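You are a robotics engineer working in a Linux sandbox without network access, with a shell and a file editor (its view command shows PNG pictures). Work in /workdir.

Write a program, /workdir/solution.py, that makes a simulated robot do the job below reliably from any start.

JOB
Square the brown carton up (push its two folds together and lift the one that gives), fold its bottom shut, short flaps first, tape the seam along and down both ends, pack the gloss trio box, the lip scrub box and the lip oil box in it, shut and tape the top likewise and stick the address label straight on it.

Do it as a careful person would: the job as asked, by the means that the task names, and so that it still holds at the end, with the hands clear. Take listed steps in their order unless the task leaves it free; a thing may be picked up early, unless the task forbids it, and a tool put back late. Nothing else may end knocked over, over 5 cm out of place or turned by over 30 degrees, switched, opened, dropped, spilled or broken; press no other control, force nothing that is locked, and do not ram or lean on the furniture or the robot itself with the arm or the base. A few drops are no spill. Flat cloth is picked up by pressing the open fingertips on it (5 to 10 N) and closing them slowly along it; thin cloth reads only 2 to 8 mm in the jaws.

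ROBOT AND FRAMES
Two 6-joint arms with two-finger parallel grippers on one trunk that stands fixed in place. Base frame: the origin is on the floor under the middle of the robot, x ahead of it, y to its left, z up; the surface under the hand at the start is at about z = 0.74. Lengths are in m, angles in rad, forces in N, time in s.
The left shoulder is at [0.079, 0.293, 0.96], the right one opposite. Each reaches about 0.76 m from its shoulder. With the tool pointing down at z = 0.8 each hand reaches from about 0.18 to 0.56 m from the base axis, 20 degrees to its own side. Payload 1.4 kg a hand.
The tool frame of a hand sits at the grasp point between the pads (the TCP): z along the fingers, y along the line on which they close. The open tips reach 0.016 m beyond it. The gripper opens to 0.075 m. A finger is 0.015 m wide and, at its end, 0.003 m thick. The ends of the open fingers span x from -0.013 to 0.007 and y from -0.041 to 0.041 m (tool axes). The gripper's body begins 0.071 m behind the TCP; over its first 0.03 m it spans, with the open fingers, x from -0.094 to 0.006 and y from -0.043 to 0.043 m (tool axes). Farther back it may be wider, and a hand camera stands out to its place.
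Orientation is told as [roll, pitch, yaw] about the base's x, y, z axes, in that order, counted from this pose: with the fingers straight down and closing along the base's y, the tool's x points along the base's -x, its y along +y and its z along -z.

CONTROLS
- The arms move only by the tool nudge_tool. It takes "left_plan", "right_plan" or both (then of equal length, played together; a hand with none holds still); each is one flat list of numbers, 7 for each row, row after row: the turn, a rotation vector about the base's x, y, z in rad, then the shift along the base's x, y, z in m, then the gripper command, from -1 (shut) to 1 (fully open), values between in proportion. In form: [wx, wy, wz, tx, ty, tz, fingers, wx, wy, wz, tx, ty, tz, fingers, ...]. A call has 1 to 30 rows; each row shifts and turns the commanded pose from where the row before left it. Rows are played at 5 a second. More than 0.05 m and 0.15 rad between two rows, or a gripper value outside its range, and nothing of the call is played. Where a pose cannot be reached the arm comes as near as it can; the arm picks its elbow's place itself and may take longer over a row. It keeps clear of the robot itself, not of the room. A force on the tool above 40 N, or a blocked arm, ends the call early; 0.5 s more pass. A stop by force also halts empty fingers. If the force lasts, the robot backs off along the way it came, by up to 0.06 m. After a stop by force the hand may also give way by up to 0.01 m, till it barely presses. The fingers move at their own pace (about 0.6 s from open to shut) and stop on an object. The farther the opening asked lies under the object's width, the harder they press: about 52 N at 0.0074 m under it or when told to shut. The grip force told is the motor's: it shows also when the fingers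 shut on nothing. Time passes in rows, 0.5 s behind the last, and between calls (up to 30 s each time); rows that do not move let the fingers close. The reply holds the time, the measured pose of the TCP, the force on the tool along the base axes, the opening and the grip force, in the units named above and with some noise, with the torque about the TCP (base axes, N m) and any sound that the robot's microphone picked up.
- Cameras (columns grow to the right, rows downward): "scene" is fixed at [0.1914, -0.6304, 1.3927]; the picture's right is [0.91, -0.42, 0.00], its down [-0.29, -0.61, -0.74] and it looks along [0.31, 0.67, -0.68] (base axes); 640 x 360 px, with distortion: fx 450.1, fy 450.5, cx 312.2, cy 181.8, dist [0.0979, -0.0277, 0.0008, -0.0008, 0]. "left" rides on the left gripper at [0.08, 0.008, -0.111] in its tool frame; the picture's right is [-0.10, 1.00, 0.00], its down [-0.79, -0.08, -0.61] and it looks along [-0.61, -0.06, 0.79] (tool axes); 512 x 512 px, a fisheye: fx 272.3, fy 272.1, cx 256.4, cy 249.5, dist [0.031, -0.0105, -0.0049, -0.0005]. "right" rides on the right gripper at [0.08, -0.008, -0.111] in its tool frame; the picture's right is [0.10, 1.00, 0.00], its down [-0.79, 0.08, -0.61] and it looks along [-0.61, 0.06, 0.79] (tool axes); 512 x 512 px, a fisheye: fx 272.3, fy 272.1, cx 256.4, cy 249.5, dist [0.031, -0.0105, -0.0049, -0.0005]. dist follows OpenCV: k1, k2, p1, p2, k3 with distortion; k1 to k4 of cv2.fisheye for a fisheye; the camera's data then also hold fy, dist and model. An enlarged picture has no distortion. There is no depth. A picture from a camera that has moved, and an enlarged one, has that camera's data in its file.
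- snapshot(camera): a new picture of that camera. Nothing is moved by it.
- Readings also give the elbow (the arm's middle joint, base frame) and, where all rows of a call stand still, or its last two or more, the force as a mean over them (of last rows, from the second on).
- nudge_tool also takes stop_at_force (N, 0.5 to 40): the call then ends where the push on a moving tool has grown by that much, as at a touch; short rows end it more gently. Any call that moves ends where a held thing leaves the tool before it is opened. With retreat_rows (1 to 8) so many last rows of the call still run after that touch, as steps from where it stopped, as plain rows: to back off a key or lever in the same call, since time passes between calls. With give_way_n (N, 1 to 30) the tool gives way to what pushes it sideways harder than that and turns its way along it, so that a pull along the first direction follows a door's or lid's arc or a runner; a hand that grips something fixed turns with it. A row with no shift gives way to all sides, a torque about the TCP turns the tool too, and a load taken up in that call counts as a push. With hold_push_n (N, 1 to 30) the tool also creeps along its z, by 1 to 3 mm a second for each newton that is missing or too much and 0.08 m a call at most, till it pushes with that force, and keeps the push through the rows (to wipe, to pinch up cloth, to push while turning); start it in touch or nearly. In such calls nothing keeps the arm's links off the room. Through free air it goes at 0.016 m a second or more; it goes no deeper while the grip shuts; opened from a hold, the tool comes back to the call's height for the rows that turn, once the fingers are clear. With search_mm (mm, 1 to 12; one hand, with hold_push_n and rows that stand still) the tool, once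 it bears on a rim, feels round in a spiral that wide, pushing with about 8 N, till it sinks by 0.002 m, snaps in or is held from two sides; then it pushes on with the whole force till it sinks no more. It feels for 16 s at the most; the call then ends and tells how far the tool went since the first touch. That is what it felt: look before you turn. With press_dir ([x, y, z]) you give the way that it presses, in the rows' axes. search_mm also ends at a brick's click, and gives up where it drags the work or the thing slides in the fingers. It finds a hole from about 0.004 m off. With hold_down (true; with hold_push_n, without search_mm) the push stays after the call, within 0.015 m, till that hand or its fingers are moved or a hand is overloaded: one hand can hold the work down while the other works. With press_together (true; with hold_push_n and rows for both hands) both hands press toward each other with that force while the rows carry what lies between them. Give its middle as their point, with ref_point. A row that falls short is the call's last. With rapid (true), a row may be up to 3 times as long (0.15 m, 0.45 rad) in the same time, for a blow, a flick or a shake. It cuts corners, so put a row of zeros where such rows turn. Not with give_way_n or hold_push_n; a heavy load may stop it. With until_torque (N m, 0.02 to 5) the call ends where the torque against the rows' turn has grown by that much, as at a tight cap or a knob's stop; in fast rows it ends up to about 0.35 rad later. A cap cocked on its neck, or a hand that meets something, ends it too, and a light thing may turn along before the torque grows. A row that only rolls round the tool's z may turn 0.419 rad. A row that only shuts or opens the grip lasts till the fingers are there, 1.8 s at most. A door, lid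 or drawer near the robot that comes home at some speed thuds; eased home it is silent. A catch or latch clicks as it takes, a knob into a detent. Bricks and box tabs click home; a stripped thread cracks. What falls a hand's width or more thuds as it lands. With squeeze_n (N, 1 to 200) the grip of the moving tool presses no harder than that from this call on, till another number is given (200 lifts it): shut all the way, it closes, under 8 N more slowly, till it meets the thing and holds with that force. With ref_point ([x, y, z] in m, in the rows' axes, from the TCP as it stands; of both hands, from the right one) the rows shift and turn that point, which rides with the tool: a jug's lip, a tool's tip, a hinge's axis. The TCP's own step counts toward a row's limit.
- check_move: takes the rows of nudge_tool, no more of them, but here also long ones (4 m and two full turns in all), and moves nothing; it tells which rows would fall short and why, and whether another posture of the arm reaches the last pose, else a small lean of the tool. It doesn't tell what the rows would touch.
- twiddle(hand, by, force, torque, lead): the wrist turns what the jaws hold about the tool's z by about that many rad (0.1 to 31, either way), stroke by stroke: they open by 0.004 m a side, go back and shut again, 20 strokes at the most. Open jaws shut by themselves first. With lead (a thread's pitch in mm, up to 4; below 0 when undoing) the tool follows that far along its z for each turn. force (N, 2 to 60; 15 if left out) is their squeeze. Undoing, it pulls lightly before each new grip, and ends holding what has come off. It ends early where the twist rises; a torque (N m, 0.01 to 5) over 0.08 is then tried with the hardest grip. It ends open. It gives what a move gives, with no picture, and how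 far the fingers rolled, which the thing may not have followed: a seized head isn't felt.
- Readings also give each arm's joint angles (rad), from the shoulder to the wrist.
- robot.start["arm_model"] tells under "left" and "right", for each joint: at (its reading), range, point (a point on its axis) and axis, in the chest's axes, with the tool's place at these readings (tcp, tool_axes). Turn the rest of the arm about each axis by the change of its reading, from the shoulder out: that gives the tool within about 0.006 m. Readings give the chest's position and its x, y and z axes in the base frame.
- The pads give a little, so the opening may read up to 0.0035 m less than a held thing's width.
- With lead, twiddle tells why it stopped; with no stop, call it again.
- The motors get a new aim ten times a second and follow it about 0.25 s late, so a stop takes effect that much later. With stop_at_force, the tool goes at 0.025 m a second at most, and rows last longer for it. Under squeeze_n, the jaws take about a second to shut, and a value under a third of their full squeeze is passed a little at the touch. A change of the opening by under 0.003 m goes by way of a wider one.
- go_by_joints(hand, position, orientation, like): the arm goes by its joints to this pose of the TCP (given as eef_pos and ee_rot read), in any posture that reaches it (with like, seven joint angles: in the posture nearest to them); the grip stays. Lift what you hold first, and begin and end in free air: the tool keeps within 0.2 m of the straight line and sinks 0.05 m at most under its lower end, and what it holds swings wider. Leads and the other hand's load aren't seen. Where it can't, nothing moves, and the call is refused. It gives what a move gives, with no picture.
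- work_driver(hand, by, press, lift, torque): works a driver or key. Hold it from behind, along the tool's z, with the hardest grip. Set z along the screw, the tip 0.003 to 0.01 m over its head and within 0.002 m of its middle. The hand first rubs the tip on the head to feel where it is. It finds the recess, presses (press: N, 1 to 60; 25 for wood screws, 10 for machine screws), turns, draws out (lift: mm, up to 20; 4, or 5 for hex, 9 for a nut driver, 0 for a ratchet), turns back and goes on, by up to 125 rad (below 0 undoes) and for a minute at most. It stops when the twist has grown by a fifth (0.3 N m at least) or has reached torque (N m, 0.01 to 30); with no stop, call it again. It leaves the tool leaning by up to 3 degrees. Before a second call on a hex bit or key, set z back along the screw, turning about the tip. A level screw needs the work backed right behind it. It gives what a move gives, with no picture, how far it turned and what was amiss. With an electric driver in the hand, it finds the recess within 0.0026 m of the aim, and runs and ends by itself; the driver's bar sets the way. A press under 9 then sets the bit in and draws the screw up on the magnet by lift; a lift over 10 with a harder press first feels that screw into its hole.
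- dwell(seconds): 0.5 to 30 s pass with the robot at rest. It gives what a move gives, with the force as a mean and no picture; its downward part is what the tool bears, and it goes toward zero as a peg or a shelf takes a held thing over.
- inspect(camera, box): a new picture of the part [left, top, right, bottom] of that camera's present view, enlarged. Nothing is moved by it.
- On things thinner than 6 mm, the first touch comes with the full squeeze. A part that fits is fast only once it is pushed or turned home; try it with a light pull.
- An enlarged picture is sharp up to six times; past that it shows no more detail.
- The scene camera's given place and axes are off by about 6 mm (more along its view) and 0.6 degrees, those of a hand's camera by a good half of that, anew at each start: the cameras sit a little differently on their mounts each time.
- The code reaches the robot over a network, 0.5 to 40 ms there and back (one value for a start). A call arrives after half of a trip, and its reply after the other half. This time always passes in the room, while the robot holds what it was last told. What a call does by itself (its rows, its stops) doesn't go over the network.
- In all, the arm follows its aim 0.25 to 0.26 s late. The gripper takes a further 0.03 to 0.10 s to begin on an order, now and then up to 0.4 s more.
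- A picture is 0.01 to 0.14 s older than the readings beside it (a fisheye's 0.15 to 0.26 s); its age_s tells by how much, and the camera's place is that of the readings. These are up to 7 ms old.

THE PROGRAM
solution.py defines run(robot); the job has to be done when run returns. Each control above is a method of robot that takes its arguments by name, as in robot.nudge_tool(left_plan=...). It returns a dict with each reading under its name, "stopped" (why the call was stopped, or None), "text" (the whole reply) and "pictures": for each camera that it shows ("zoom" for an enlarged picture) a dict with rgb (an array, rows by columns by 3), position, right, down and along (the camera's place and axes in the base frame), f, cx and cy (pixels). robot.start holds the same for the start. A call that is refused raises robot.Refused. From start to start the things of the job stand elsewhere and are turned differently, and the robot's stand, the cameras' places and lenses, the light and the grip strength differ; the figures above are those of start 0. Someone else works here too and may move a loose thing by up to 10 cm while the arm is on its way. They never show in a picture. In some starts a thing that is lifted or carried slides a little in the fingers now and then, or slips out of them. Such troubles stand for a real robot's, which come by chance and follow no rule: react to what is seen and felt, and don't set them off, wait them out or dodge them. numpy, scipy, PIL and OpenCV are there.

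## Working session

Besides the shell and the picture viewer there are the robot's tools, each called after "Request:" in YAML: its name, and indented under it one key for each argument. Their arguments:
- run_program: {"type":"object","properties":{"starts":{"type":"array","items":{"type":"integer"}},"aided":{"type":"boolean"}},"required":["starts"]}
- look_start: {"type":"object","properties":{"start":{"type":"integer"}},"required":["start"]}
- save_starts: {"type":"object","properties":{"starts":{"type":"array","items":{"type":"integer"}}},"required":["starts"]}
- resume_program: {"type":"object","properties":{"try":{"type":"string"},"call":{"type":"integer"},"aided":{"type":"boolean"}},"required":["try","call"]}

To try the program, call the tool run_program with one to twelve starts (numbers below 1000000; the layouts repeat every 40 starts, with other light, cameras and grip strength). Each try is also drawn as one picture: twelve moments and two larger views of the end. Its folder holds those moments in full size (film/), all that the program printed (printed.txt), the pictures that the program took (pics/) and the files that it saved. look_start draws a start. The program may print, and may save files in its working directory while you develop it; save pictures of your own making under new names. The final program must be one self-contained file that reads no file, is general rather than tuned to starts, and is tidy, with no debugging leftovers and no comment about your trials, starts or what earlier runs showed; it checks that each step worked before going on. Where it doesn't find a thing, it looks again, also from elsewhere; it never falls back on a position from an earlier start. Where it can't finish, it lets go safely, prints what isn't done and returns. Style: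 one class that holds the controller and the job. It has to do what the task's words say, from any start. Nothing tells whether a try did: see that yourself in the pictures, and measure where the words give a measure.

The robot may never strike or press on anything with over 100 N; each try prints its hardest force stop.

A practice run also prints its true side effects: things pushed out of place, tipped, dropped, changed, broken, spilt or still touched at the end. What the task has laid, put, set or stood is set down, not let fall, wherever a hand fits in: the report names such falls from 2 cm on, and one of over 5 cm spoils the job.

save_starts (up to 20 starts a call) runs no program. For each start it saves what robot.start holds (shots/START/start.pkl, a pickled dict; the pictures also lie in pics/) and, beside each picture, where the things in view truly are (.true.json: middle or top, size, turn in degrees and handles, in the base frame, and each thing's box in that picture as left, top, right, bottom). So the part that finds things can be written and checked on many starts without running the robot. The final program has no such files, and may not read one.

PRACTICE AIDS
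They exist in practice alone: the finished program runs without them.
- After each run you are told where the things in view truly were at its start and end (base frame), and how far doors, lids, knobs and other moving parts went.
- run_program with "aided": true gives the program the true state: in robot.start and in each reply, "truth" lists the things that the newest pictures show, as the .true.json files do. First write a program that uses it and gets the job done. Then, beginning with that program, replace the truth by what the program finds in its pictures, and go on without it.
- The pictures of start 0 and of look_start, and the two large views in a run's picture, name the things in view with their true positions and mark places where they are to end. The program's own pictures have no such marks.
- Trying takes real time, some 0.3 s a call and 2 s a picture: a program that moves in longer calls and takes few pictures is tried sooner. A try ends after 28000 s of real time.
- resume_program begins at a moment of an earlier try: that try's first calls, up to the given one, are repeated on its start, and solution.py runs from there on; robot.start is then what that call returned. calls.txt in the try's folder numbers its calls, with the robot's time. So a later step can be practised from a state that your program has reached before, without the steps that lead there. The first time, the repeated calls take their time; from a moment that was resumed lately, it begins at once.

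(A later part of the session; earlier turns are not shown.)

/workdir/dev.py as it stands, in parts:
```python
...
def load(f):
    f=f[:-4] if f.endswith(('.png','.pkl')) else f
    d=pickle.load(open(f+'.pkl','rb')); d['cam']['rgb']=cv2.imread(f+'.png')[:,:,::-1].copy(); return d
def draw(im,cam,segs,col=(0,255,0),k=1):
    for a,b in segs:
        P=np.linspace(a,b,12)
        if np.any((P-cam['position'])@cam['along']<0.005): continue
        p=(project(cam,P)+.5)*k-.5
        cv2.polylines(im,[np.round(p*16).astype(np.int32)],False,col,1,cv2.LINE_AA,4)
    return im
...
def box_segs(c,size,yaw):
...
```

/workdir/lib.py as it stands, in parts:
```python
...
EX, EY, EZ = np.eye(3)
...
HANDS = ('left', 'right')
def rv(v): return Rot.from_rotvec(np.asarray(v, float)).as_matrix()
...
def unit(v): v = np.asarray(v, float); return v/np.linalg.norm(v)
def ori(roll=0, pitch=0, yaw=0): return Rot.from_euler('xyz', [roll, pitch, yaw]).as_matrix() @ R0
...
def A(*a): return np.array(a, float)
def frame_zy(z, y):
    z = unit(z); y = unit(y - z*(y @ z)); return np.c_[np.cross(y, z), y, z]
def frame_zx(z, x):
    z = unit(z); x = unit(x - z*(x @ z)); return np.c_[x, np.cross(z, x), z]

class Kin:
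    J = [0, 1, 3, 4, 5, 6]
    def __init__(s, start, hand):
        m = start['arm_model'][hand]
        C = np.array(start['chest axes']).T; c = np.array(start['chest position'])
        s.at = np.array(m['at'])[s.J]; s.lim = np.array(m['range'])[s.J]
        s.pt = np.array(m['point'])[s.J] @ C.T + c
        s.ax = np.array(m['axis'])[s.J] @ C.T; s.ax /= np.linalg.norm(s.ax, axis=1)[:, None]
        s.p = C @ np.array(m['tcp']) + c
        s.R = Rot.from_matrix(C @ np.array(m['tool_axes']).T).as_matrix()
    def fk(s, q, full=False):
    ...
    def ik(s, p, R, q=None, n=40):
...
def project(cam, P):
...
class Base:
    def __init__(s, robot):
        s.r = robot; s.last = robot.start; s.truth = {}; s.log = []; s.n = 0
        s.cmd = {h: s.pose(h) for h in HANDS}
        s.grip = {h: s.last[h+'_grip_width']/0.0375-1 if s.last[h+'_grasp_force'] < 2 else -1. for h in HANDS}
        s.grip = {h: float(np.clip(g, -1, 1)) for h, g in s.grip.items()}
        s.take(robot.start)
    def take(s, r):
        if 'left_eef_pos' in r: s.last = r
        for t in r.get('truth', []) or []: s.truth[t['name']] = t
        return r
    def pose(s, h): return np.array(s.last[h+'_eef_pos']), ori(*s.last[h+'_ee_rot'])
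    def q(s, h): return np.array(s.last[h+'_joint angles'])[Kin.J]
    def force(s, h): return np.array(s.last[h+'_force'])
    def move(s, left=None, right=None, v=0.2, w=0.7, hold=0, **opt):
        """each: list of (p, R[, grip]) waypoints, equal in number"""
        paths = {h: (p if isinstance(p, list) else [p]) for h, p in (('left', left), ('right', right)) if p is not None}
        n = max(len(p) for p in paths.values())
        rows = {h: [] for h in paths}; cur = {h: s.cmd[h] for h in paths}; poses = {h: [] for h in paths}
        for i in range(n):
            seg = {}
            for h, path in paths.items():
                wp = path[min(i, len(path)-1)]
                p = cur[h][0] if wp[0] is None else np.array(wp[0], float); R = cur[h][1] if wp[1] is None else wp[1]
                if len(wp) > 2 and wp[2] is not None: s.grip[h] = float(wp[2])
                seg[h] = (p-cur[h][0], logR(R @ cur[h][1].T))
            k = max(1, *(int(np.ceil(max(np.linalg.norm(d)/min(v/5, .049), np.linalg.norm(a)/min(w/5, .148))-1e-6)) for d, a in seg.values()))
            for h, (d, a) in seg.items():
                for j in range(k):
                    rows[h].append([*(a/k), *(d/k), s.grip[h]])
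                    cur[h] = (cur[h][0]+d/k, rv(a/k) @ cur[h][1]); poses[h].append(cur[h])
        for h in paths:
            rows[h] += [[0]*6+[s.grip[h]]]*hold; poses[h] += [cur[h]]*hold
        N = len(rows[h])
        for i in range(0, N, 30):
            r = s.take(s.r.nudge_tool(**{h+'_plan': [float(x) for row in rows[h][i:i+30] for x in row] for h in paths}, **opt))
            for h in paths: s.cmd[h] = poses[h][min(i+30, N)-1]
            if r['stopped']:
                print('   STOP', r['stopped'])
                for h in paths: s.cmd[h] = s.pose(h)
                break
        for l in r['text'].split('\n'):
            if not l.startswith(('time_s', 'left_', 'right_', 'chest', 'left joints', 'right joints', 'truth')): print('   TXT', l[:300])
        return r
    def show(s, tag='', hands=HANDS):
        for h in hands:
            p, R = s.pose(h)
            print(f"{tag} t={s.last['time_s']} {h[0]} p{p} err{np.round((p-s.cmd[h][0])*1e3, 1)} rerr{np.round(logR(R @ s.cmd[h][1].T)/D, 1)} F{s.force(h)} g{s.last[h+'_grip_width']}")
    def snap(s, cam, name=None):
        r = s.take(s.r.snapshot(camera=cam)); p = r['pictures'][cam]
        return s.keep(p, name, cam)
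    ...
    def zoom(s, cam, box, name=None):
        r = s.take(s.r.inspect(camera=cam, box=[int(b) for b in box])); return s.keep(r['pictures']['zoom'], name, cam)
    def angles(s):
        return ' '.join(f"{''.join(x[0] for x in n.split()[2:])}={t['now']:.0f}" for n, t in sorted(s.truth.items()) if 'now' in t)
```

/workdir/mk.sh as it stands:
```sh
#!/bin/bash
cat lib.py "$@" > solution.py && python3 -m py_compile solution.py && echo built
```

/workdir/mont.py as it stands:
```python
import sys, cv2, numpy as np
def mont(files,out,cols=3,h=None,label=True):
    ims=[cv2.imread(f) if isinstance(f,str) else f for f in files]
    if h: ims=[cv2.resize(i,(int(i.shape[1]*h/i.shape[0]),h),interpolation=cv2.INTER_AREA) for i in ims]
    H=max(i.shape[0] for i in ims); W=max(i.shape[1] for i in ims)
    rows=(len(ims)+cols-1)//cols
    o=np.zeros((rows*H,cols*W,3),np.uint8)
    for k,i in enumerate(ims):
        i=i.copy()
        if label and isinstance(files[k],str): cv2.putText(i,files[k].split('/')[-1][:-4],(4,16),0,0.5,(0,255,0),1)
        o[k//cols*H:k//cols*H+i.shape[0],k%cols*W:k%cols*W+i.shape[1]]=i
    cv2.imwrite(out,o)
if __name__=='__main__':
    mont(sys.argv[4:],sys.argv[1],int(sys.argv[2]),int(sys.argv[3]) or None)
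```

View /workdir/v/a.png

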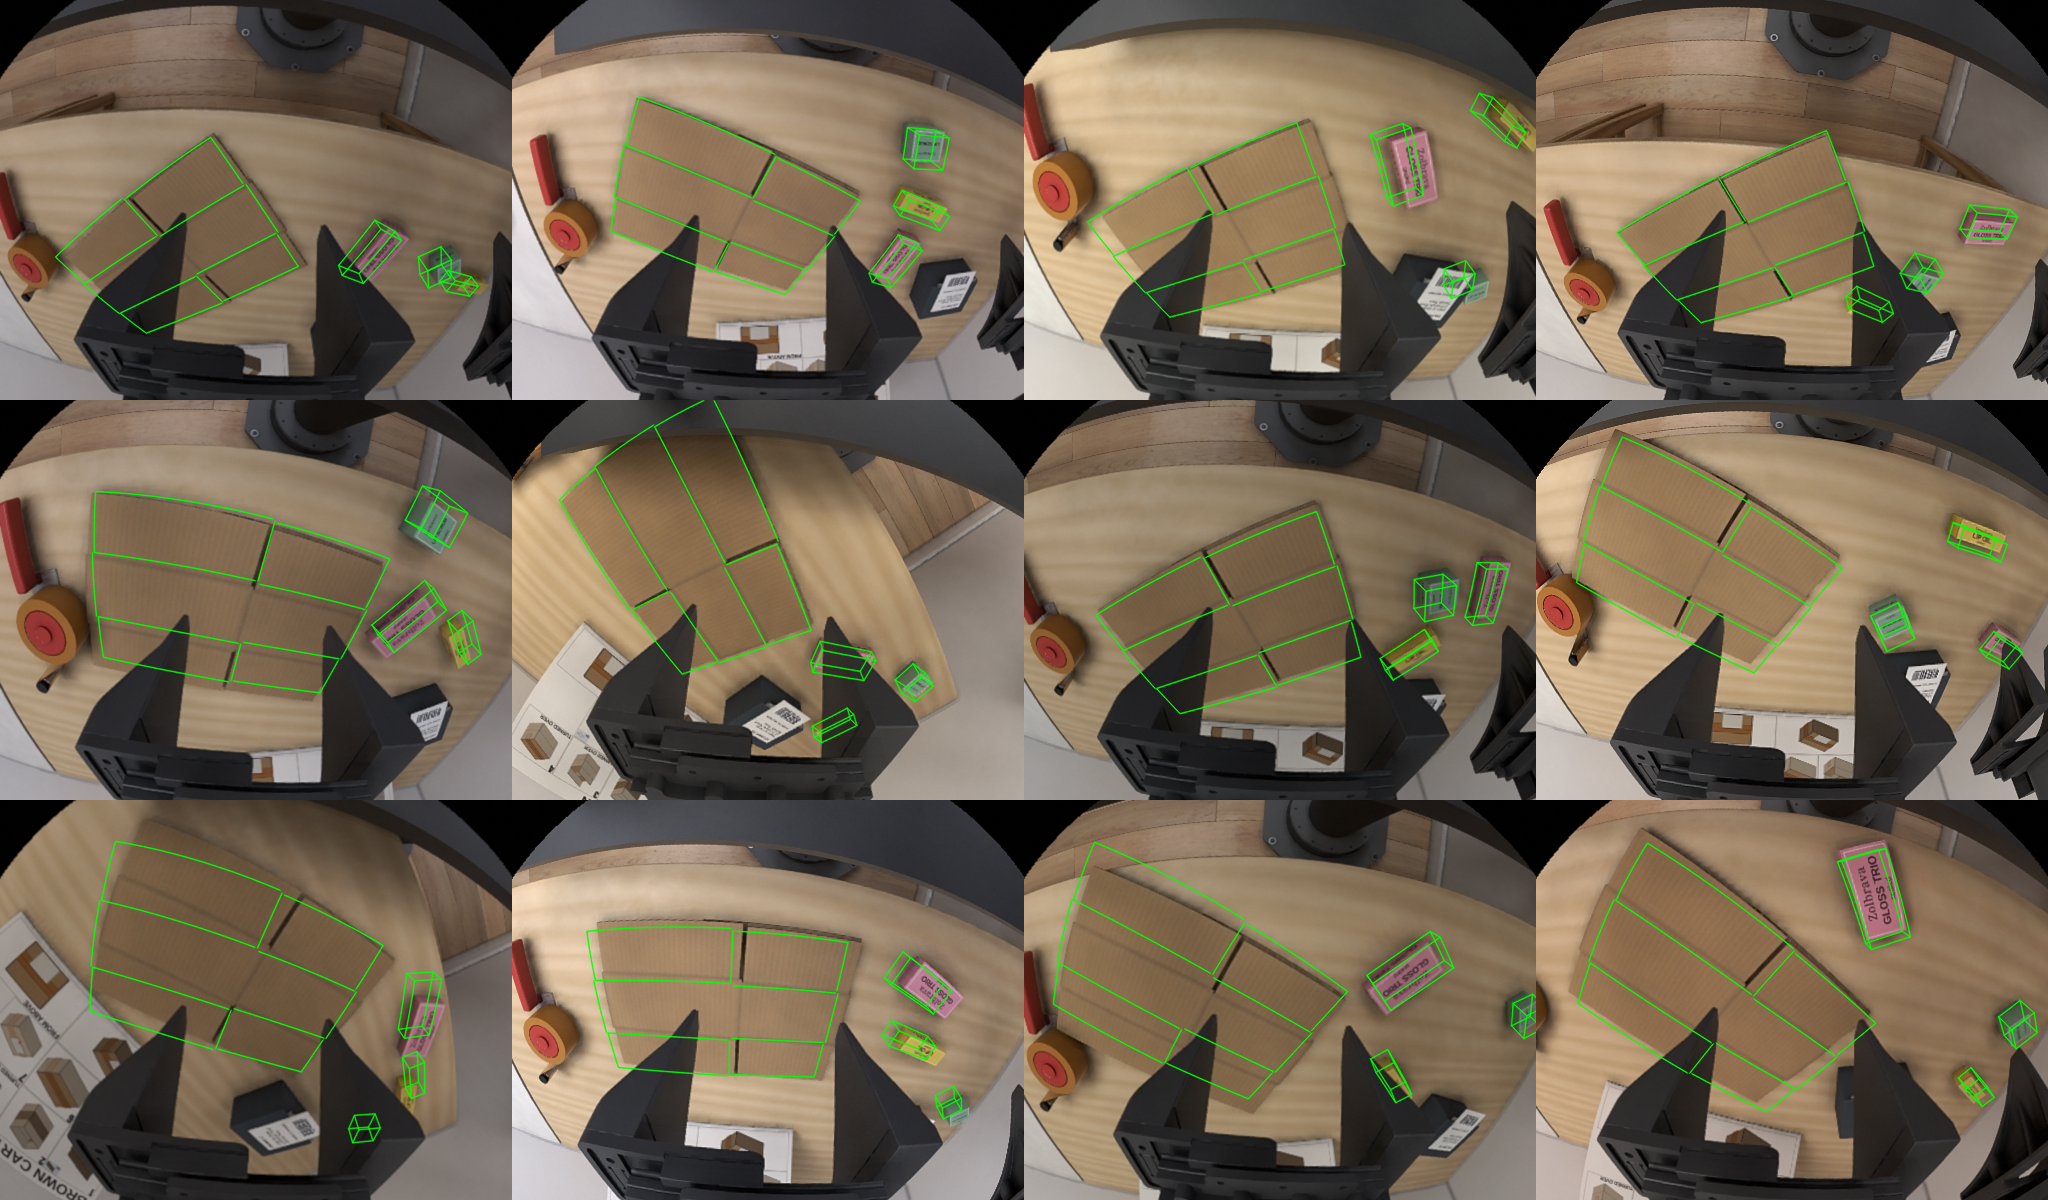

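```bash
cd /workdir; cat >> lib.py <<'EOF'
import builtins
_log=open('log.txt','w') if __name__!='lib' else None
def print(*a,**k):
    if _log: builtins.print(*a,file=_log,flush=True)
    else: builtins.print(*a,**k)
EOF
cat > e2.py <<'EOF'
def run(robot):
    s=Base(robot)
    cam=robot.start['pictures']['scene']
    s.move(right=(A(0.25,-0.45,0.9),ori(0,0,-.5)))
    p=A(.42,-.05,.9)
    al=unit(p+A(0,0,.08)-cam['position']); rt=unit(np.cross(al,EZ)); dn=np.cross(al,rt)
    k=Kin(robot.start,'left')
    for nm,R,g in (('xo',frame_zy(dn,-rt),1),('xo',frame_zy(dn,rt),1),('yo',frame_zy(dn,al),1),('yo',frame_zy(dn,-al),1),('zo',frame_zx(-al,dn),1),('zo',frame_zx(-al,rt),1),('ho',frame_zx(rt,al),1),('ho',frame_zx(rt,-al),1),('ho',frame_zx(rt,dn),1)):
        q,e=k.ik(p,R,s.q('left')); print(nm,q,e)
    for yaw in (-2.0,-1.2,-.4,.4,1.1):
        for g in (1,-1):
            s.move(left=(p,ori(0,0,yaw),g),hold=4); s.show('',['left'])
            c=project(cam,p+A(0,0,.085)); s.zoom('scene',[c[0]-130,c[1]-75,c[0]+130,c[1]+72])
    s.move(left=(A(.42,.0,1.0),ori(0,0,0),1),hold=4)
    s.move(right=(A(.42,-.2,.95),frame_zx(A(0,1,-.2),A(-1,0,0)),1),hold=4); s.show()
    s.snap('right'); s.zoom('right',[100,0,400,300])
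EOF
./mk.sh e2.py
```

```text
built
```

Request:
run_program:
  starts: [0]

```text
start 0: the program ran to its end; ended at 25 s after 25 calls; force stops 0; side effects: none; picture: runs/006_start0/film.png
truly, at the start (base frame, m): brown carton middle [0.449, -0.05, 0.742], turned -96.0 degrees; gloss trio box middle [0.356, 0.224, 0.753], turned 102.0 degrees; brown carton inside top [0.404, -0.046, 0.823], turned -96.0 degrees; lip scrub box middle [0.492, 0.42, 0.76], turned 102.0 degrees; lip oil box middle [0.598, 0.069, 0.756], turned -23.0 degrees; address label middle [0.602, 0.258, 0.815], turned -55.0 degrees; brown carton left bottom flap middle [0.365, -0.012, 0.748], turned to 0.0 degrees (shut 90.0, open 0.0); brown carton front bottom flap middle [0.358, -0.042, 0.742], turned to 0.0 degrees (shut 90.0, open 0.0); brown carton back bottom flap middle [0.342, -0.201, 0.751], turned to 0.0 degrees (shut 90.0, open 0.0); brown carton left wall middle [0.452, -0.02, 0.748], turned to 2.0 degrees (shut 90.0, open 0.0); brown carton right bottom flap middle [0.343, -0.231, 0.745], turned to -0.0 degrees (shut 90.0, open 0.0); brown carton back wall middle [0.433, -0.21, 0.751], turned to 178.0 degrees (shut 90.0, open 0.0); brown carton right wall middle [0.43, -0.24, 0.745], turned to 2.0 degrees (shut 90.0, open 0.0); brown carton left top flap middle [0.539, -0.029, 0.748], turned to 0.0 degrees (shut 90.0, open 0.0); label feeder middle [0.623, 0.273, 0.777], turned -55.0 degrees; brown carton front top flap middle [0.54, -0.059, 0.742], turned to 0.0 degrees (shut 90.0, open 0.0)
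truly, at the end (base frame, m): brown carton middle [0.449, -0.05, 0.742], turned -96.0 degrees; gloss trio box middle [0.356, 0.224, 0.753], turned 102.0 degrees; brown carton inside top [0.404, -0.046, 0.823], turned -96.0 degrees; lip scrub box middle [0.492, 0.42, 0.76], turned 102.0 degrees; lip oil box middle [0.598, 0.069, 0.756], turned -23.0 degrees; address label middle [0.602, 0.258, 0.815], turned -55.0 degrees; brown carton left bottom flap middle [0.365, -0.012, 0.748], turned to 0.0 degrees (shut 90.0, open 0.0); brown carton left wall middle [0.452, -0.02, 0.748], turned to 2.0 degrees (shut 90.0, open 0.0); brown carton back wall middle [0.433, -0.21, 0.751], turned to 178.0 degrees (shut 90.0, open 0.0); brown carton front bottom flap middle [0.358, -0.042, 0.742], turned to 0.0 degrees (shut 90.0, open 0.0); brown carton right wall middle [0.43, -0.24, 0.745], turned to 2.0 degrees (shut 90.0, open 0.0); brown carton back bottom flap middle [0.342, -0.201, 0.751], turned to 0.0 degrees (shut 90.0, open 0.0); brown carton right bottom flap middle [0.343, -0.231, 0.745], turned to -0.0 degrees (shut 90.0, open 0.0); brown carton back top flap middle [0.524, -0.218, 0.751], turned to 0.0 degrees (shut 90.0, open 0.0); brown carton left top flap middle [0.539, -0.029, 0.748], turned to 0.0 degrees (shut 90.0, open 0.0); brown carton right top flap middle [0.517, -0.248, 0.745], turned to -0.0 degrees (shut 90.0, open 0.0)
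truly, parts that move: brown carton left bottom flap turns from 90 (shut) to 0 (open) degrees: 0 at the start, 0 to 0 on the way, 0 at the end; brown carton front bottom flap turns from 90 (shut) to 0 (open) degrees: 0 at the start, 0 to 0 on the way, 0 at the end; brown carton back bottom flap turns from 90 (shut) to 0 (open) degrees: 0 at the start, 0 to 0 on the way, 0 at the end; brown carton left wall turns from 90 (shut) to 0 (open) degrees: 2 at the start, 2 to 2 on the way, 2 at the end; brown carton right bottom flap turns from 90 (shut) to 0 (open) degrees: -0 at the start, -0 to -0 on the way, -0 at the end; brown carton back wall turns from 90 (shut) to 0 (open) degrees: 178 at the start, 178 to 178 on the way, 178 at the end; brown carton right wall turns from 90 (shut) to 0 (open) degrees: 2 at the start, 2 to 2 on the way, 2 at the end; brown carton left top flap turns from 90 (shut) to 0 (open) degrees: 0 at the start, 0 to 0 on the way, 0 at the end
```

```bash
cd /workdir; R=$(ls -d runs/* | tail -1); cat $R/log.txt; python3 -c "
from dev import *
ims=[]
for f in sorted(glob.glob('$R/*.pkl'))[:10]:
    d=load(f); p=np.array(d['last']['left_eef_pos']); R=ori(*d['last']['left_ee_rot'])
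    S=box_segs(A(-.044,0,-.086),[.1,.086,.03],0)+box_segs(A(-.003,0,.011),[.02,.082,.01],0)
    ims.append(draw(d['cam']['rgb'][:,:,::-1].copy(),d['cam'],[(p+R@a,p+R@b) for a,b in S])[:,130:510])
mont([cv2.convertScaleAbs(i,alpha=1.6) for i in ims[::2]+ims[1::2]],'v/a.png',5)
"
```

```text
xo [0.5155 0.8259 1.1875 1.0364 0.9927 1.7378] 3.362569203523439e-07
xo [ 0.6662  0.8457  0.9625  1.1461  1.0138 -1.2266] 2.726668170668093e-05
yo [0.5739 1.1307 0.5218 1.3596 0.9992 0.2362] 8.255878460150833e-06
yo [0.5698 0.5531 1.6139 0.849  0.9966 2.0595] 0.26877853455395645
zo [ 0.4402  1.5026  1.8589 -1.5359  0.5779  1.4559] 0.41017560260060576
zo [0.536  1.8133 0.3109 1.5359 0.0349 1.1647] 0.32651923354396534
ho [ 1.035   0.743   2.217  -1.3891  2.2301 -0.9864] 4.4747361178226547e-07
ho [ 0.8582  0.8918  2.3579 -1.5359  2.0473  2.0595] 0.05599580369564599
ho [ 0.8937  0.638   2.376  -1.4431  2.0888  0.5844] 4.2310479510538773e-07
   TXT left hand out of reach, approached as far as the arm can: row 13 (row 13: joint 4 at its end (1 is at the shoulder); short by 0.008 m and 0.052 rad)
 t=6.0 l p[ 0.4115 -0.0087  0.9152] err[-8.5 41.3 15.2] rerr[-1.8 -1.  20.5] F[-6.9  7.7 -2.4] g0.075
 t=8.0 l p[ 0.4122 -0.009   0.916 ] err[-7.8 41.  16. ] rerr[-1.5 -1.  19.7] F[-1.2  3.6  0. ] g0.0
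   TXT left hand out of reach, approached as far as the arm can: row 2 (row 2: joint 4 at its end (1 is at the shoulder); short by 0.002 m and 0.14 rad)
 t=9.0 l p[ 0.4095 -0.0095  0.9159] err[-10.5  40.5  15.9] rerr[ -1.2  -1.6 -20.7] F[-6.2  5.6 -1.4] g0.0748
 t=11.0 l p[ 0.4094 -0.0097  0.9159] err[-10.6  40.3  15.9] rerr[ -1.3  -1.6 -20.2] F[-2.   2.6  0.2] g0.0
   TXT left hand out of reach, approached as far as the arm can: row 2 (row 2: joint 4 at its end (1 is at the shoulder); short by 0.002 m and 0.14 rad)
 t=11.9 l p[ 0.407  -0.0102  0.9142] err[-13.   39.8  14.2] rerr[ -0.6  -2.2 -59. ] F[-7.8  8.6 -2.2] g0.0751
 t=14.1 l p[ 0.4071 -0.0104  0.9141] err[-12.9  39.6  14.1] rerr[ -0.8  -2.4 -58.6] F[ 0.7 -1.3  0.6] g0.0001
   TXT left hand out of reach, approached as far as the arm can: row 2 (row 2: joint 4 at its end (1 is at the shoulder); short by 0.003 m and 0.07 rad)
 t=15.1 l p[ 0.4022 -0.0105  0.9123] err[-17.8  39.5  12.3] rerr[  0.   -2.5 -94.2] F[-7.2  7.6 -2.4] g0.0748
 t=17.1 l p[ 0.4036 -0.0114  0.9132] err[-16.4  38.6  13.2] rerr[  0.   -3.  -93.5] F[-6.4  5.  -2. ] g0.0
   TXT left hand out of reach, approached as far as the arm can: row 3 (row 3: joint 4 at its end (1 is at the shoulder); short by 0.003 m and 0.14 rad)
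 t=18.7 l p[ 0.4017 -0.0081  0.9132] err[-18.3  41.9  13.2] rerr[   0.8   -3.2 -117.8] F[-6.9  5.6 -2.2] g0.0753
 t=20.6 l p[ 0.403  -0.0097  0.9116] err[-17.   40.3  11.6] rerr[   1.    -3.4 -117.4] F[-3.4  2.1  0.2] g0.0
   TXT left hand out of reach, approached as far as the arm can: row 4 (row 4: joint 4 at its end (1 is at the shoulder); short by 0.015 m and 0.14 rad)
   TXT right hand out of reach, approached as far as the arm can: row 11 (row 11: joint 4 at its end (1 is at the shoulder); short by 0.004 m and 0.035 rad)
 t=24.8 l p[0.4041 0.0101 0.9285] err[-15.9  10.1 -71.5] rerr[ -0.2  -1.7 -76.3] F[ 6.3 -5.5  1.9] g0.0747
 t=24.8 r p[ 0.4159 -0.2047  0.9465] err[-4.1 -4.7 -3.5] rerr[-3.2 -0.1 -0.3] F[-5.5  3.9  0.1] g0.0749
```

View /workdir/v/a.png

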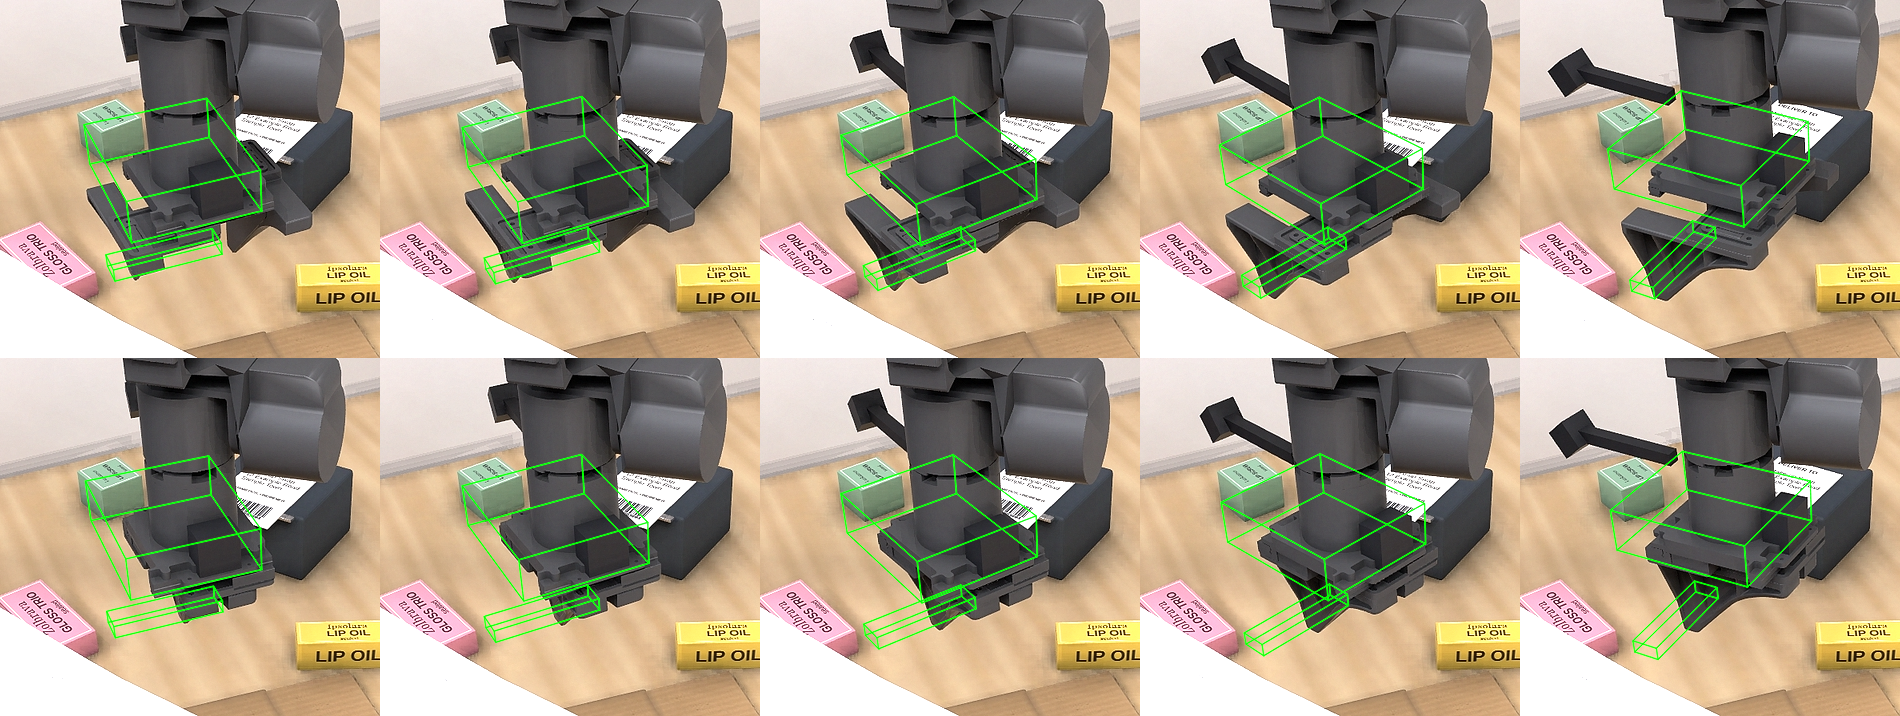

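```bash
cd /workdir; python3 - <<'EOF'
s=open('lib.py').read()
s=s.replace("""        s.take(robot.start)
""","""        s.take(robot.start)
        s.kin = {h: Kin(KIN0 if 'arm_model' not in robot.start else robot.start, h) for h in HANDS}
    def qcmd(s, h): return s.kin[h].ik(*s.cmd[h], s.q(h))[0]
    def goto(s, left=None, right=None, **opt):
        paths = {}
        for h, wp in (('left', left), ('right', right)):
            if wp is None: continue
            k = s.kin[h]; q0 = s.qcmd(h); q1, e = k.ik(wp[0], wp[1], q0)
            if e > 1e-3: q1, e = k.ik(wp[0], wp[1])
            if e > 1e-3: print('UNREACHABLE', h, wp[0], q1, e)
            paths[h] = (q0, q1, wp[2] if len(wp) > 2 else None)
        n = max(2, int(max(np.abs(a-b).max() for a, b, _ in paths.values())/.12)+1)
        return s.move(**{h: [(*s.kin[h].fk(a+(b-a)*t), g) for t in np.linspace(0, 1, n+1)[1:]] for h, (a, b, g) in paths.items()}, **{'v': .24, 'w': .74, **opt})
""")
s=s.replace("""            if r['stopped']:
                print('   STOP', r['stopped'])""","""            if r['stopped'] or 'out of reach' in r['text']:
                print('   STOP', r['stopped'])""")
import pickle
st=pickle.load(open('shots/0/start.pkl','rb'))
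s=s.replace("class Kin:","KIN0 = "+repr({k:st[k] for k in ('arm_model','chest axes','chest position')})+"\nclass Kin:")
open('lib.py','w').write(s)
EOF
cat > e2.py <<'EOF'
def run(robot):
    s=Base(robot)
    cam=robot.start['pictures']['scene']
    s.move(right=(A(0.2,-0.5,0.9),ori(0,0,-.8)))
    p=A(.42,-.05,.88)
    al=unit(p+A(0,0,.03)-cam['position']); rt=unit(np.cross(al,EZ)); dn=np.cross(al,rt)
    for nm,R in (('xa',frame_zy(dn,-rt)),('xb',frame_zy(dn,rt)),('y',frame_zy(dn,al))):
        for g in (1,-1):
            s.goto(left=(p,R,g),hold=4); s.show('',['left'])
            c=project(cam,p-R[:,2]*.075); s.zoom('scene',[c[0]-110,c[1]-62,c[0]+110,c[1]+62],nm)
EOF
./mk.sh e2.py
```

```text
built
```

Request:
run_program:
  starts: [0]
  aided: true

```text
start 0: the program ran to its end; ended at 24 s after 13 calls; force stops 0; side effects: none; picture: runs/007_start0/film.png
truly, at the start (base frame, m): brown carton middle [0.449, -0.05, 0.742], turned -96.0 degrees; gloss trio box middle [0.356, 0.224, 0.753], turned 102.0 degrees; brown carton inside top [0.404, -0.046, 0.823], turned -96.0 degrees; lip scrub box middle [0.492, 0.42, 0.76], turned 102.0 degrees; lip oil box middle [0.598, 0.069, 0.756], turned -23.0 degrees; address label middle [0.602, 0.258, 0.815], turned -55.0 degrees; brown carton left bottom flap middle [0.365, -0.012, 0.748], turned to 0.0 degrees (shut 90.0, open 0.0); brown carton front bottom flap middle [0.358, -0.042, 0.742], turned to 0.0 degrees (shut 90.0, open 0.0); brown carton back bottom flap middle [0.342, -0.201, 0.751], turned to 0.0 degrees (shut 90.0, open 0.0); brown carton left wall middle [0.452, -0.02, 0.748], turned to 2.0 degrees (shut 90.0, open 0.0); brown carton right bottom flap middle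 [0.343, -0.231, 0.745], turned to -0.0 degrees (shut 90.0, open 0.0); brown carton back wall middle [0.433, -0.21, 0.751], turned to 178.0 degrees (shut 90.0, open 0.0); brown carton right wall middle [0.43, -0.24, 0.745], turned to 2.0 degrees (shut 90.0, open 0.0); brown carton left top flap middle [0.539, -0.029, 0.748], turned to 0.0 degrees (shut 90.0, open 0.0); label feeder middle [0.623, 0.273, 0.777], turned -55.0 degrees; brown carton front top flap middle [0.54, -0.059, 0.742], turned to 0.0 degrees (shut 90.0, open 0.0)
truly, at the end (base frame, m): brown carton middle [0.449, -0.05, 0.742], turned -96.0 degrees; gloss trio box middle [0.356, 0.224, 0.753], turned 102.0 degrees; brown carton inside top [0.404, -0.046, 0.823], turned -96.0 degrees; lip scrub box middle [0.492, 0.42, 0.76], turned 102.0 degrees; lip oil box middle [0.598, 0.069, 0.756], turned -23.0 degrees; address label middle [0.602, 0.258, 0.815], turned -55.0 degrees; brown carton left wall middle [0.452, -0.02, 0.748], turned to 2.0 degrees (shut 90.0, open 0.0); brown carton left bottom flap middle [0.365, -0.012, 0.748], turned to 0.0 degrees (shut 90.0, open 0.0); brown carton front bottom flap middle [0.358, -0.042, 0.742], turned to 0.0 degrees (shut 90.0, open 0.0); brown carton left top flap middle [0.539, -0.029, 0.748], turned to 0.0 degrees (shut 90.0, open 0.0); brown carton front top flap middle [0.54, -0.059, 0.742], turned to 0.0 degrees (shut 90.0, open 0.0); brown carton back wall middle [0.433, -0.21, 0.751], turned to 178.0 degrees (shut 90.0, open 0.0); brown carton back bottom flap middle [0.342, -0.201, 0.751], turned to 0.0 degrees (shut 90.0, open 0.0); brown carton right wall middle [0.43, -0.24, 0.745], turned to 2.0 degrees (shut 90.0, open 0.0); brown carton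 back top flap middle [0.524, -0.218, 0.751], turned to 0.0 degrees (shut 90.0, open 0.0); brown carton right bottom flap middle [0.343, -0.231, 0.745], turned to -0.0 degrees (shut 90.0, open 0.0)
truly, parts that move: brown carton left bottom flap turns from 90 (shut) to 0 (open) degrees: 0 at the start, 0 to 0 on the way, 0 at the end; brown carton front bottom flap turns from 90 (shut) to 0 (open) degrees: 0 at the start, 0 to 0 on the way, 0 at the end; brown carton back bottom flap turns from 90 (shut) to 0 (open) degrees: 0 at the start, 0 to 0 on the way, 0 at the end; brown carton left wall turns from 90 (shut) to 0 (open) degrees: 2 at the start, 2 to 2 on the way, 2 at the end; brown carton right bottom flap turns from 90 (shut) to 0 (open) degrees: -0 at the start, -0 to -0 on the way, -0 at the end; brown carton back wall turns from 90 (shut) to 0 (open) degrees: 178 at the start, 178 to 178 on the way, 178 at the end; brown carton right wall turns from 90 (shut) to 0 (open) degrees: 2 at the start, 2 to 2 on the way, 2 at the end; brown carton left top flap turns from 90 (shut) to 0 (open) degrees: 0 at the start, 0 to 0 on the way, 0 at the end
```

```bash
cd /workdir; R=$(ls -d runs/* | tail -1); cat $R/log.txt; python3 -c "
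from dev import *
ims=[]
for f in sorted(glob.glob('$R/*.pkl'))[:10]:
    d=load(f); p=np.array(d['last']['left_eef_pos']); R=ori(*d['last']['left_ee_rot'])
    if '_y' in f: S=[(A(x,0,-.2),A(x,0,.02)) for x in np.arange(-.12,.11,.02)]+[(A(-.12,0,z),A(.1,0,z)) for z in np.arange(-.2,.03,.02)]
    else: S=[(A(-.02,x,-.2),A(-.02,x,.02)) for x in np.arange(-.1,.11,.02)]+[(A(-.02,-.1,z),A(-.02,.1,z)) for z in np.arange(-.2,.03,.02)]
    im=cv2.resize(cv2.convertScaleAbs(d['cam']['rgb'][:,:,::-1],alpha=1.6),None,fx=1.7,fy=1.7)
    im2=draw(im.copy(),d['cam'],[(p+R@a,p+R@b) for a,b in S],k=1.7); im=cv2.addWeighted(im,.6,im2,.4,0)
    c=(project(d['cam'],p)*1.7).astype(int); cv2.circle(im,c,4,(0,0,255),-1)
    ims.append(im[:,220:870])
mont(ims[::2]+ims[1::2],'v/a.png',3)
"
```

```text
 t=6.7 l p[ 0.4175 -0.0413  0.8838] err[-2.5  8.7  3.8] rerr[ 1.1 -0.1 -0.3] F[-6.2  3.3  0.5] g0.075
 t=8.9 l p[ 0.4199 -0.043   0.8856] err[-0.1  7.   5.6] rerr[ 0.8 -0.5 -0.3] F[-7.1  3.1  0.5] g0.0
 t=15.3 l p[ 0.4197 -0.0446  0.8704] err[-0.3  5.4 -9.6] rerr[0.3 1.2 1.1] F[-3.4  2.9 -1.6] g0.0753
 t=17.4 l p[ 0.4192 -0.0459  0.8707] err[-0.8  4.1 -9.3] rerr[0.2 1.2 0.9] F[-1.8  1.8 -0.9] g0.0
 t=21.4 l p[ 0.4192 -0.0531  0.8876] err[-0.8 -3.1  7.6] rerr[-0.7 -2.2 -1.2] F[-8.3  3.4 -1.5] g0.0751
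 t=23.6 l p[ 0.42   -0.0532  0.8874] err[ 0.  -3.2  7.4] rerr[-0.6 -2.  -1.1] F[-3.8  1.4  0.3] g0.0
```

View /workdir/v/a.png

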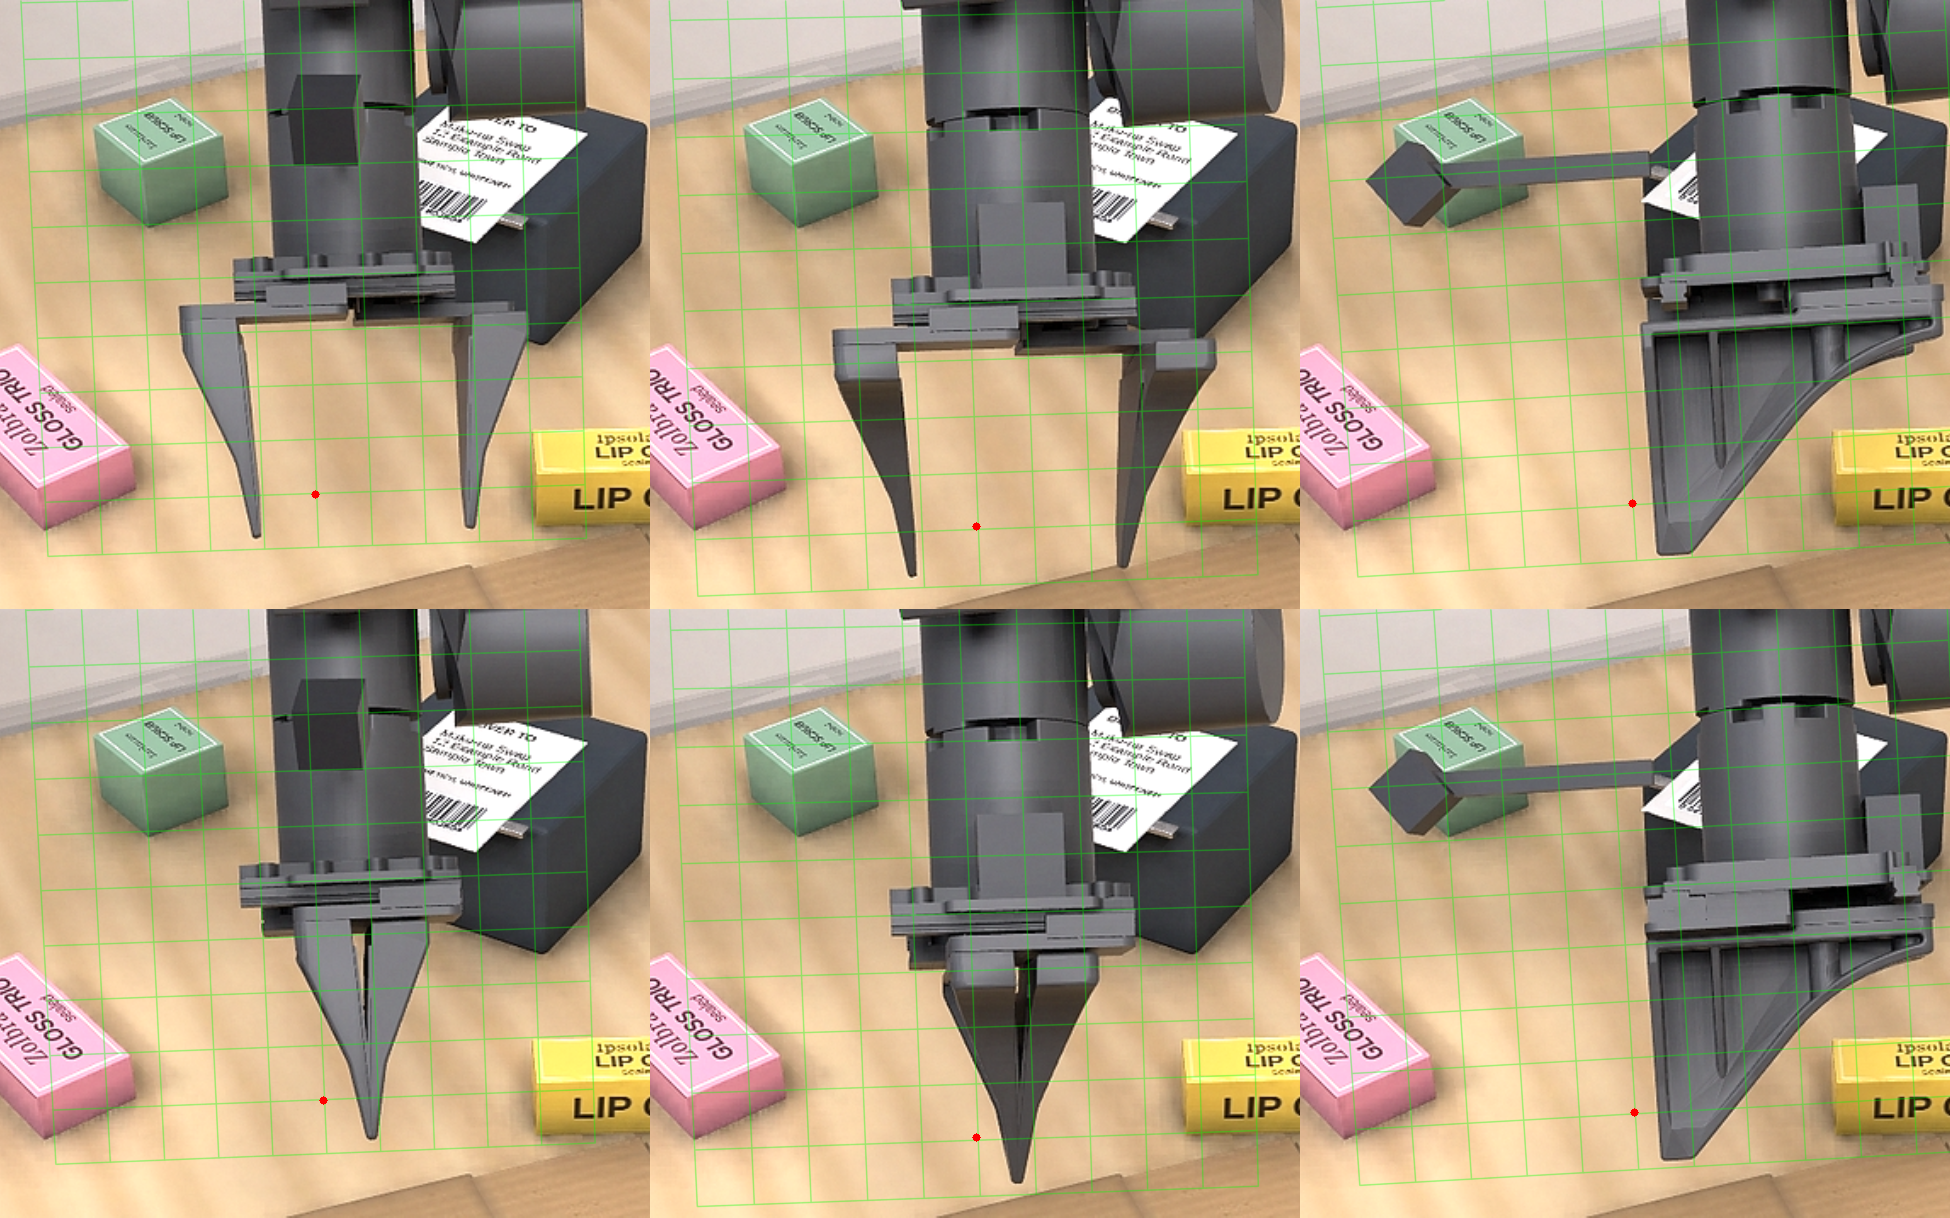

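```bash
cd /workdir
cat >> lib.py <<'EOF'
def carton_true(truth):
    t=truth['brown carton inside']; y=t['yaw']*D
    R=np.c_[A(np.cos(y),np.sin(y),0),A(-np.sin(y),np.cos(y),0),EZ]
    p=np.array(t['top'])+R[:,1]*.045; p[2]=.74
    return p,R
def tip(p,R,g=None): return (p-R[:,2]*.016,R,g)
EOF
cat > e3.py <<'EOF'
def run(robot):
    s=Base(robot)
    c,C=carton_true(s.truth); u,w=C[:,0],C[:,1]
    def P(a,b,z): return c+C@A(a,b,z)
    RL=rv(w*-22*D)@frame_zx(-EZ,-w); RR=rv(w*35*D)@frame_zx(-EZ,-w)
    print(RL[:,2],RR[:,2],u)
    s.goto(left=tip(P(-.135,0,.06),RL,-1),right=tip(P(.29,0,.08),RR,-1),hold=2); s.show('above')
    s.move(left=tip(P(-.125,0,-.004),RL),right=tip(P(.285,0,-.002),RR),v=.08,hold=2); s.show('down')
    s.snap('left'); s.snap('right'); s.snap('scene')
    def rep(tag):
        s.show(tag); print('   ',s.angles(), s.truth['brown carton inside'])
    s.move(left=tip(P(-.113,0,-.004),RL),right=tip(P(.272,0,0),RR),v=.03,hold=2); rep('in')
    for d in (.005,.01,.015):
        s.move(left=tip(P(-.113+d/2,0,-.004),RL),right=tip(P(.272-d,0,0.001),RR),v=.03,hold=2); rep(f'push {d}')
    for a in (5,10,15,20,30,45,60,75,90,100):
        r=.15
        s.move(right=tip(P(.11+r*np.cos(a*D)+.003*np.sin(a*D),0,r*np.sin(a*D)),RR),v=.04,hold=1); rep(f'arc {a}')
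        if a in (15,45,90): s.snap('scene'); s.snap('right')
    for a in (90,80,70,60):
        s.move(right=tip(P(.11+r*np.cos(a*D)+.003*np.sin(a*D),0,r*np.sin(a*D)),RR),v=.04,hold=1); rep(f'back {a}')
    s.move(right=tip(P(.3,0,.2),RR)); rep('away')
    s.take(robot.dwell(seconds=10)); rep('wait')
    s.snap('scene')
EOF
./mk.sh e3.py
```

```text
built
```

Request:
run_program:
  starts: [0]
  aided: true

```text
start 0: the program ran to its end; ended at 43 s after 32 calls; force stops 0; side effects: none; picture: runs/008_start0/film.png
truly, at the start (base frame, m): brown carton middle [0.449, -0.05, 0.742], turned -96.0 degrees; gloss trio box middle [0.356, 0.224, 0.753], turned 102.0 degrees; brown carton inside top [0.404, -0.046, 0.823], turned -96.0 degrees; lip scrub box middle [0.492, 0.42, 0.76], turned 102.0 degrees; lip oil box middle [0.598, 0.069, 0.756], turned -23.0 degrees; address label middle [0.602, 0.258, 0.815], turned -55.0 degrees; brown carton left bottom flap middle [0.365, -0.012, 0.748], turned to 0.0 degrees (shut 90.0, open 0.0); brown carton front bottom flap middle [0.358, -0.042, 0.742], turned to 0.0 degrees (shut 90.0, open 0.0); brown carton back bottom flap middle [0.342, -0.201, 0.751], turned to 0.0 degrees (shut 90.0, open 0.0); brown carton left wall middle [0.452, -0.02, 0.748], turned to 2.0 degrees (shut 90.0, open 0.0); brown carton right bottom flap middle [0.343, -0.231, 0.745], turned to -0.0 degrees (shut 90.0, open 0.0); brown carton back wall middle [0.433, -0.21, 0.751], turned to 178.0 degrees (shut 90.0, open 0.0); brown carton right wall middle [0.43, -0.24, 0.745], turned to 2.0 degrees (shut 90.0, open 0.0); brown carton left top flap middle [0.539, -0.029, 0.748], turned to 0.0 degrees (shut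 90.0, open 0.0); label feeder middle [0.623, 0.273, 0.777], turned -55.0 degrees; brown carton front top flap middle [0.54, -0.059, 0.742], turned to 0.0 degrees (shut 90.0, open 0.0)
truly, at the end (base frame, m): brown carton middle [0.449, -0.05, 0.742], turned -96.0 degrees; gloss trio box middle [0.356, 0.224, 0.753], turned 102.0 degrees; brown carton inside top [0.404, -0.046, 0.823], turned -96.0 degrees; lip scrub box middle [0.492, 0.42, 0.76], turned 102.0 degrees; lip oil box middle [0.598, 0.069, 0.756], turned -23.0 degrees; address label middle [0.602, 0.258, 0.815], turned -55.0 degrees; brown carton left wall middle [0.452, -0.02, 0.748], turned to 2.0 degrees (shut 90.0, open 0.0); brown carton left top flap middle [0.539, -0.029, 0.748], turned to 0.0 degrees (shut 90.0, open 0.0); brown carton left bottom flap middle [0.365, -0.012, 0.748], turned to 0.0 degrees (shut 90.0, open 0.0); brown carton front top flap middle [0.54, -0.059, 0.742], turned to 0.0 degrees (shut 90.0, open 0.0); brown carton front bottom flap middle [0.358, -0.041, 0.742], turned to 0.0 degrees (shut 90.0, open 0.0); red tape gun middle [0.44, -0.434, 0.769], turned 3.0 degrees; brown carton right wall middle [0.43, -0.24, 0.745], turned to 2.0 degrees (shut 90.0, open 0.0); brown carton back wall middle [0.433, -0.209, 0.751], turned to 178.0 degrees (shut 90.0, open 0.0); brown carton right bottom flap middle [0.343, -0.231, 0.745], turned to -0.0 degrees (shut 90.0, open 0.0); brown carton right top flap middle [0.517, -0.248, 0.745], turned to -0.0 degrees (shut 90.0, open 0.0)
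truly, parts that move: brown carton left bottom flap turns from 90 (shut) to 0 (open) degrees: 0 at the start, 0 to 0 on the way, 0 at the end; brown carton front bottom flap turns from 90 (shut) to 0 (open) degrees: 0 at the start, 0 to 0 on the way, 0 at the end; brown carton back bottom flap turns from 90 (shut) to 0 (open) degrees: 0 at the start, 0 to 0 on the way, 0 at the end; brown carton left wall turns from 90 (shut) to 0 (open) degrees: 2 at the start, 2 to 2 on the way, 2 at the end; brown carton right bottom flap turns from 90 (shut) to 0 (open) degrees: -0 at the start, -0 to -0 on the way, -0 at the end; brown carton back wall turns from 90 (shut) to 0 (open) degrees: 178 at the start, 178 to 178 on the way, 178 at the end; brown carton right wall turns from 90 (shut) to 0 (open) degrees: 2 at the start, 2 to 2 on the way, 2 at the end; brown carton left top flap turns from 90 (shut) to 0 (open) degrees: 0 at the start, 0 to 0 on the way, 0 at the end
```

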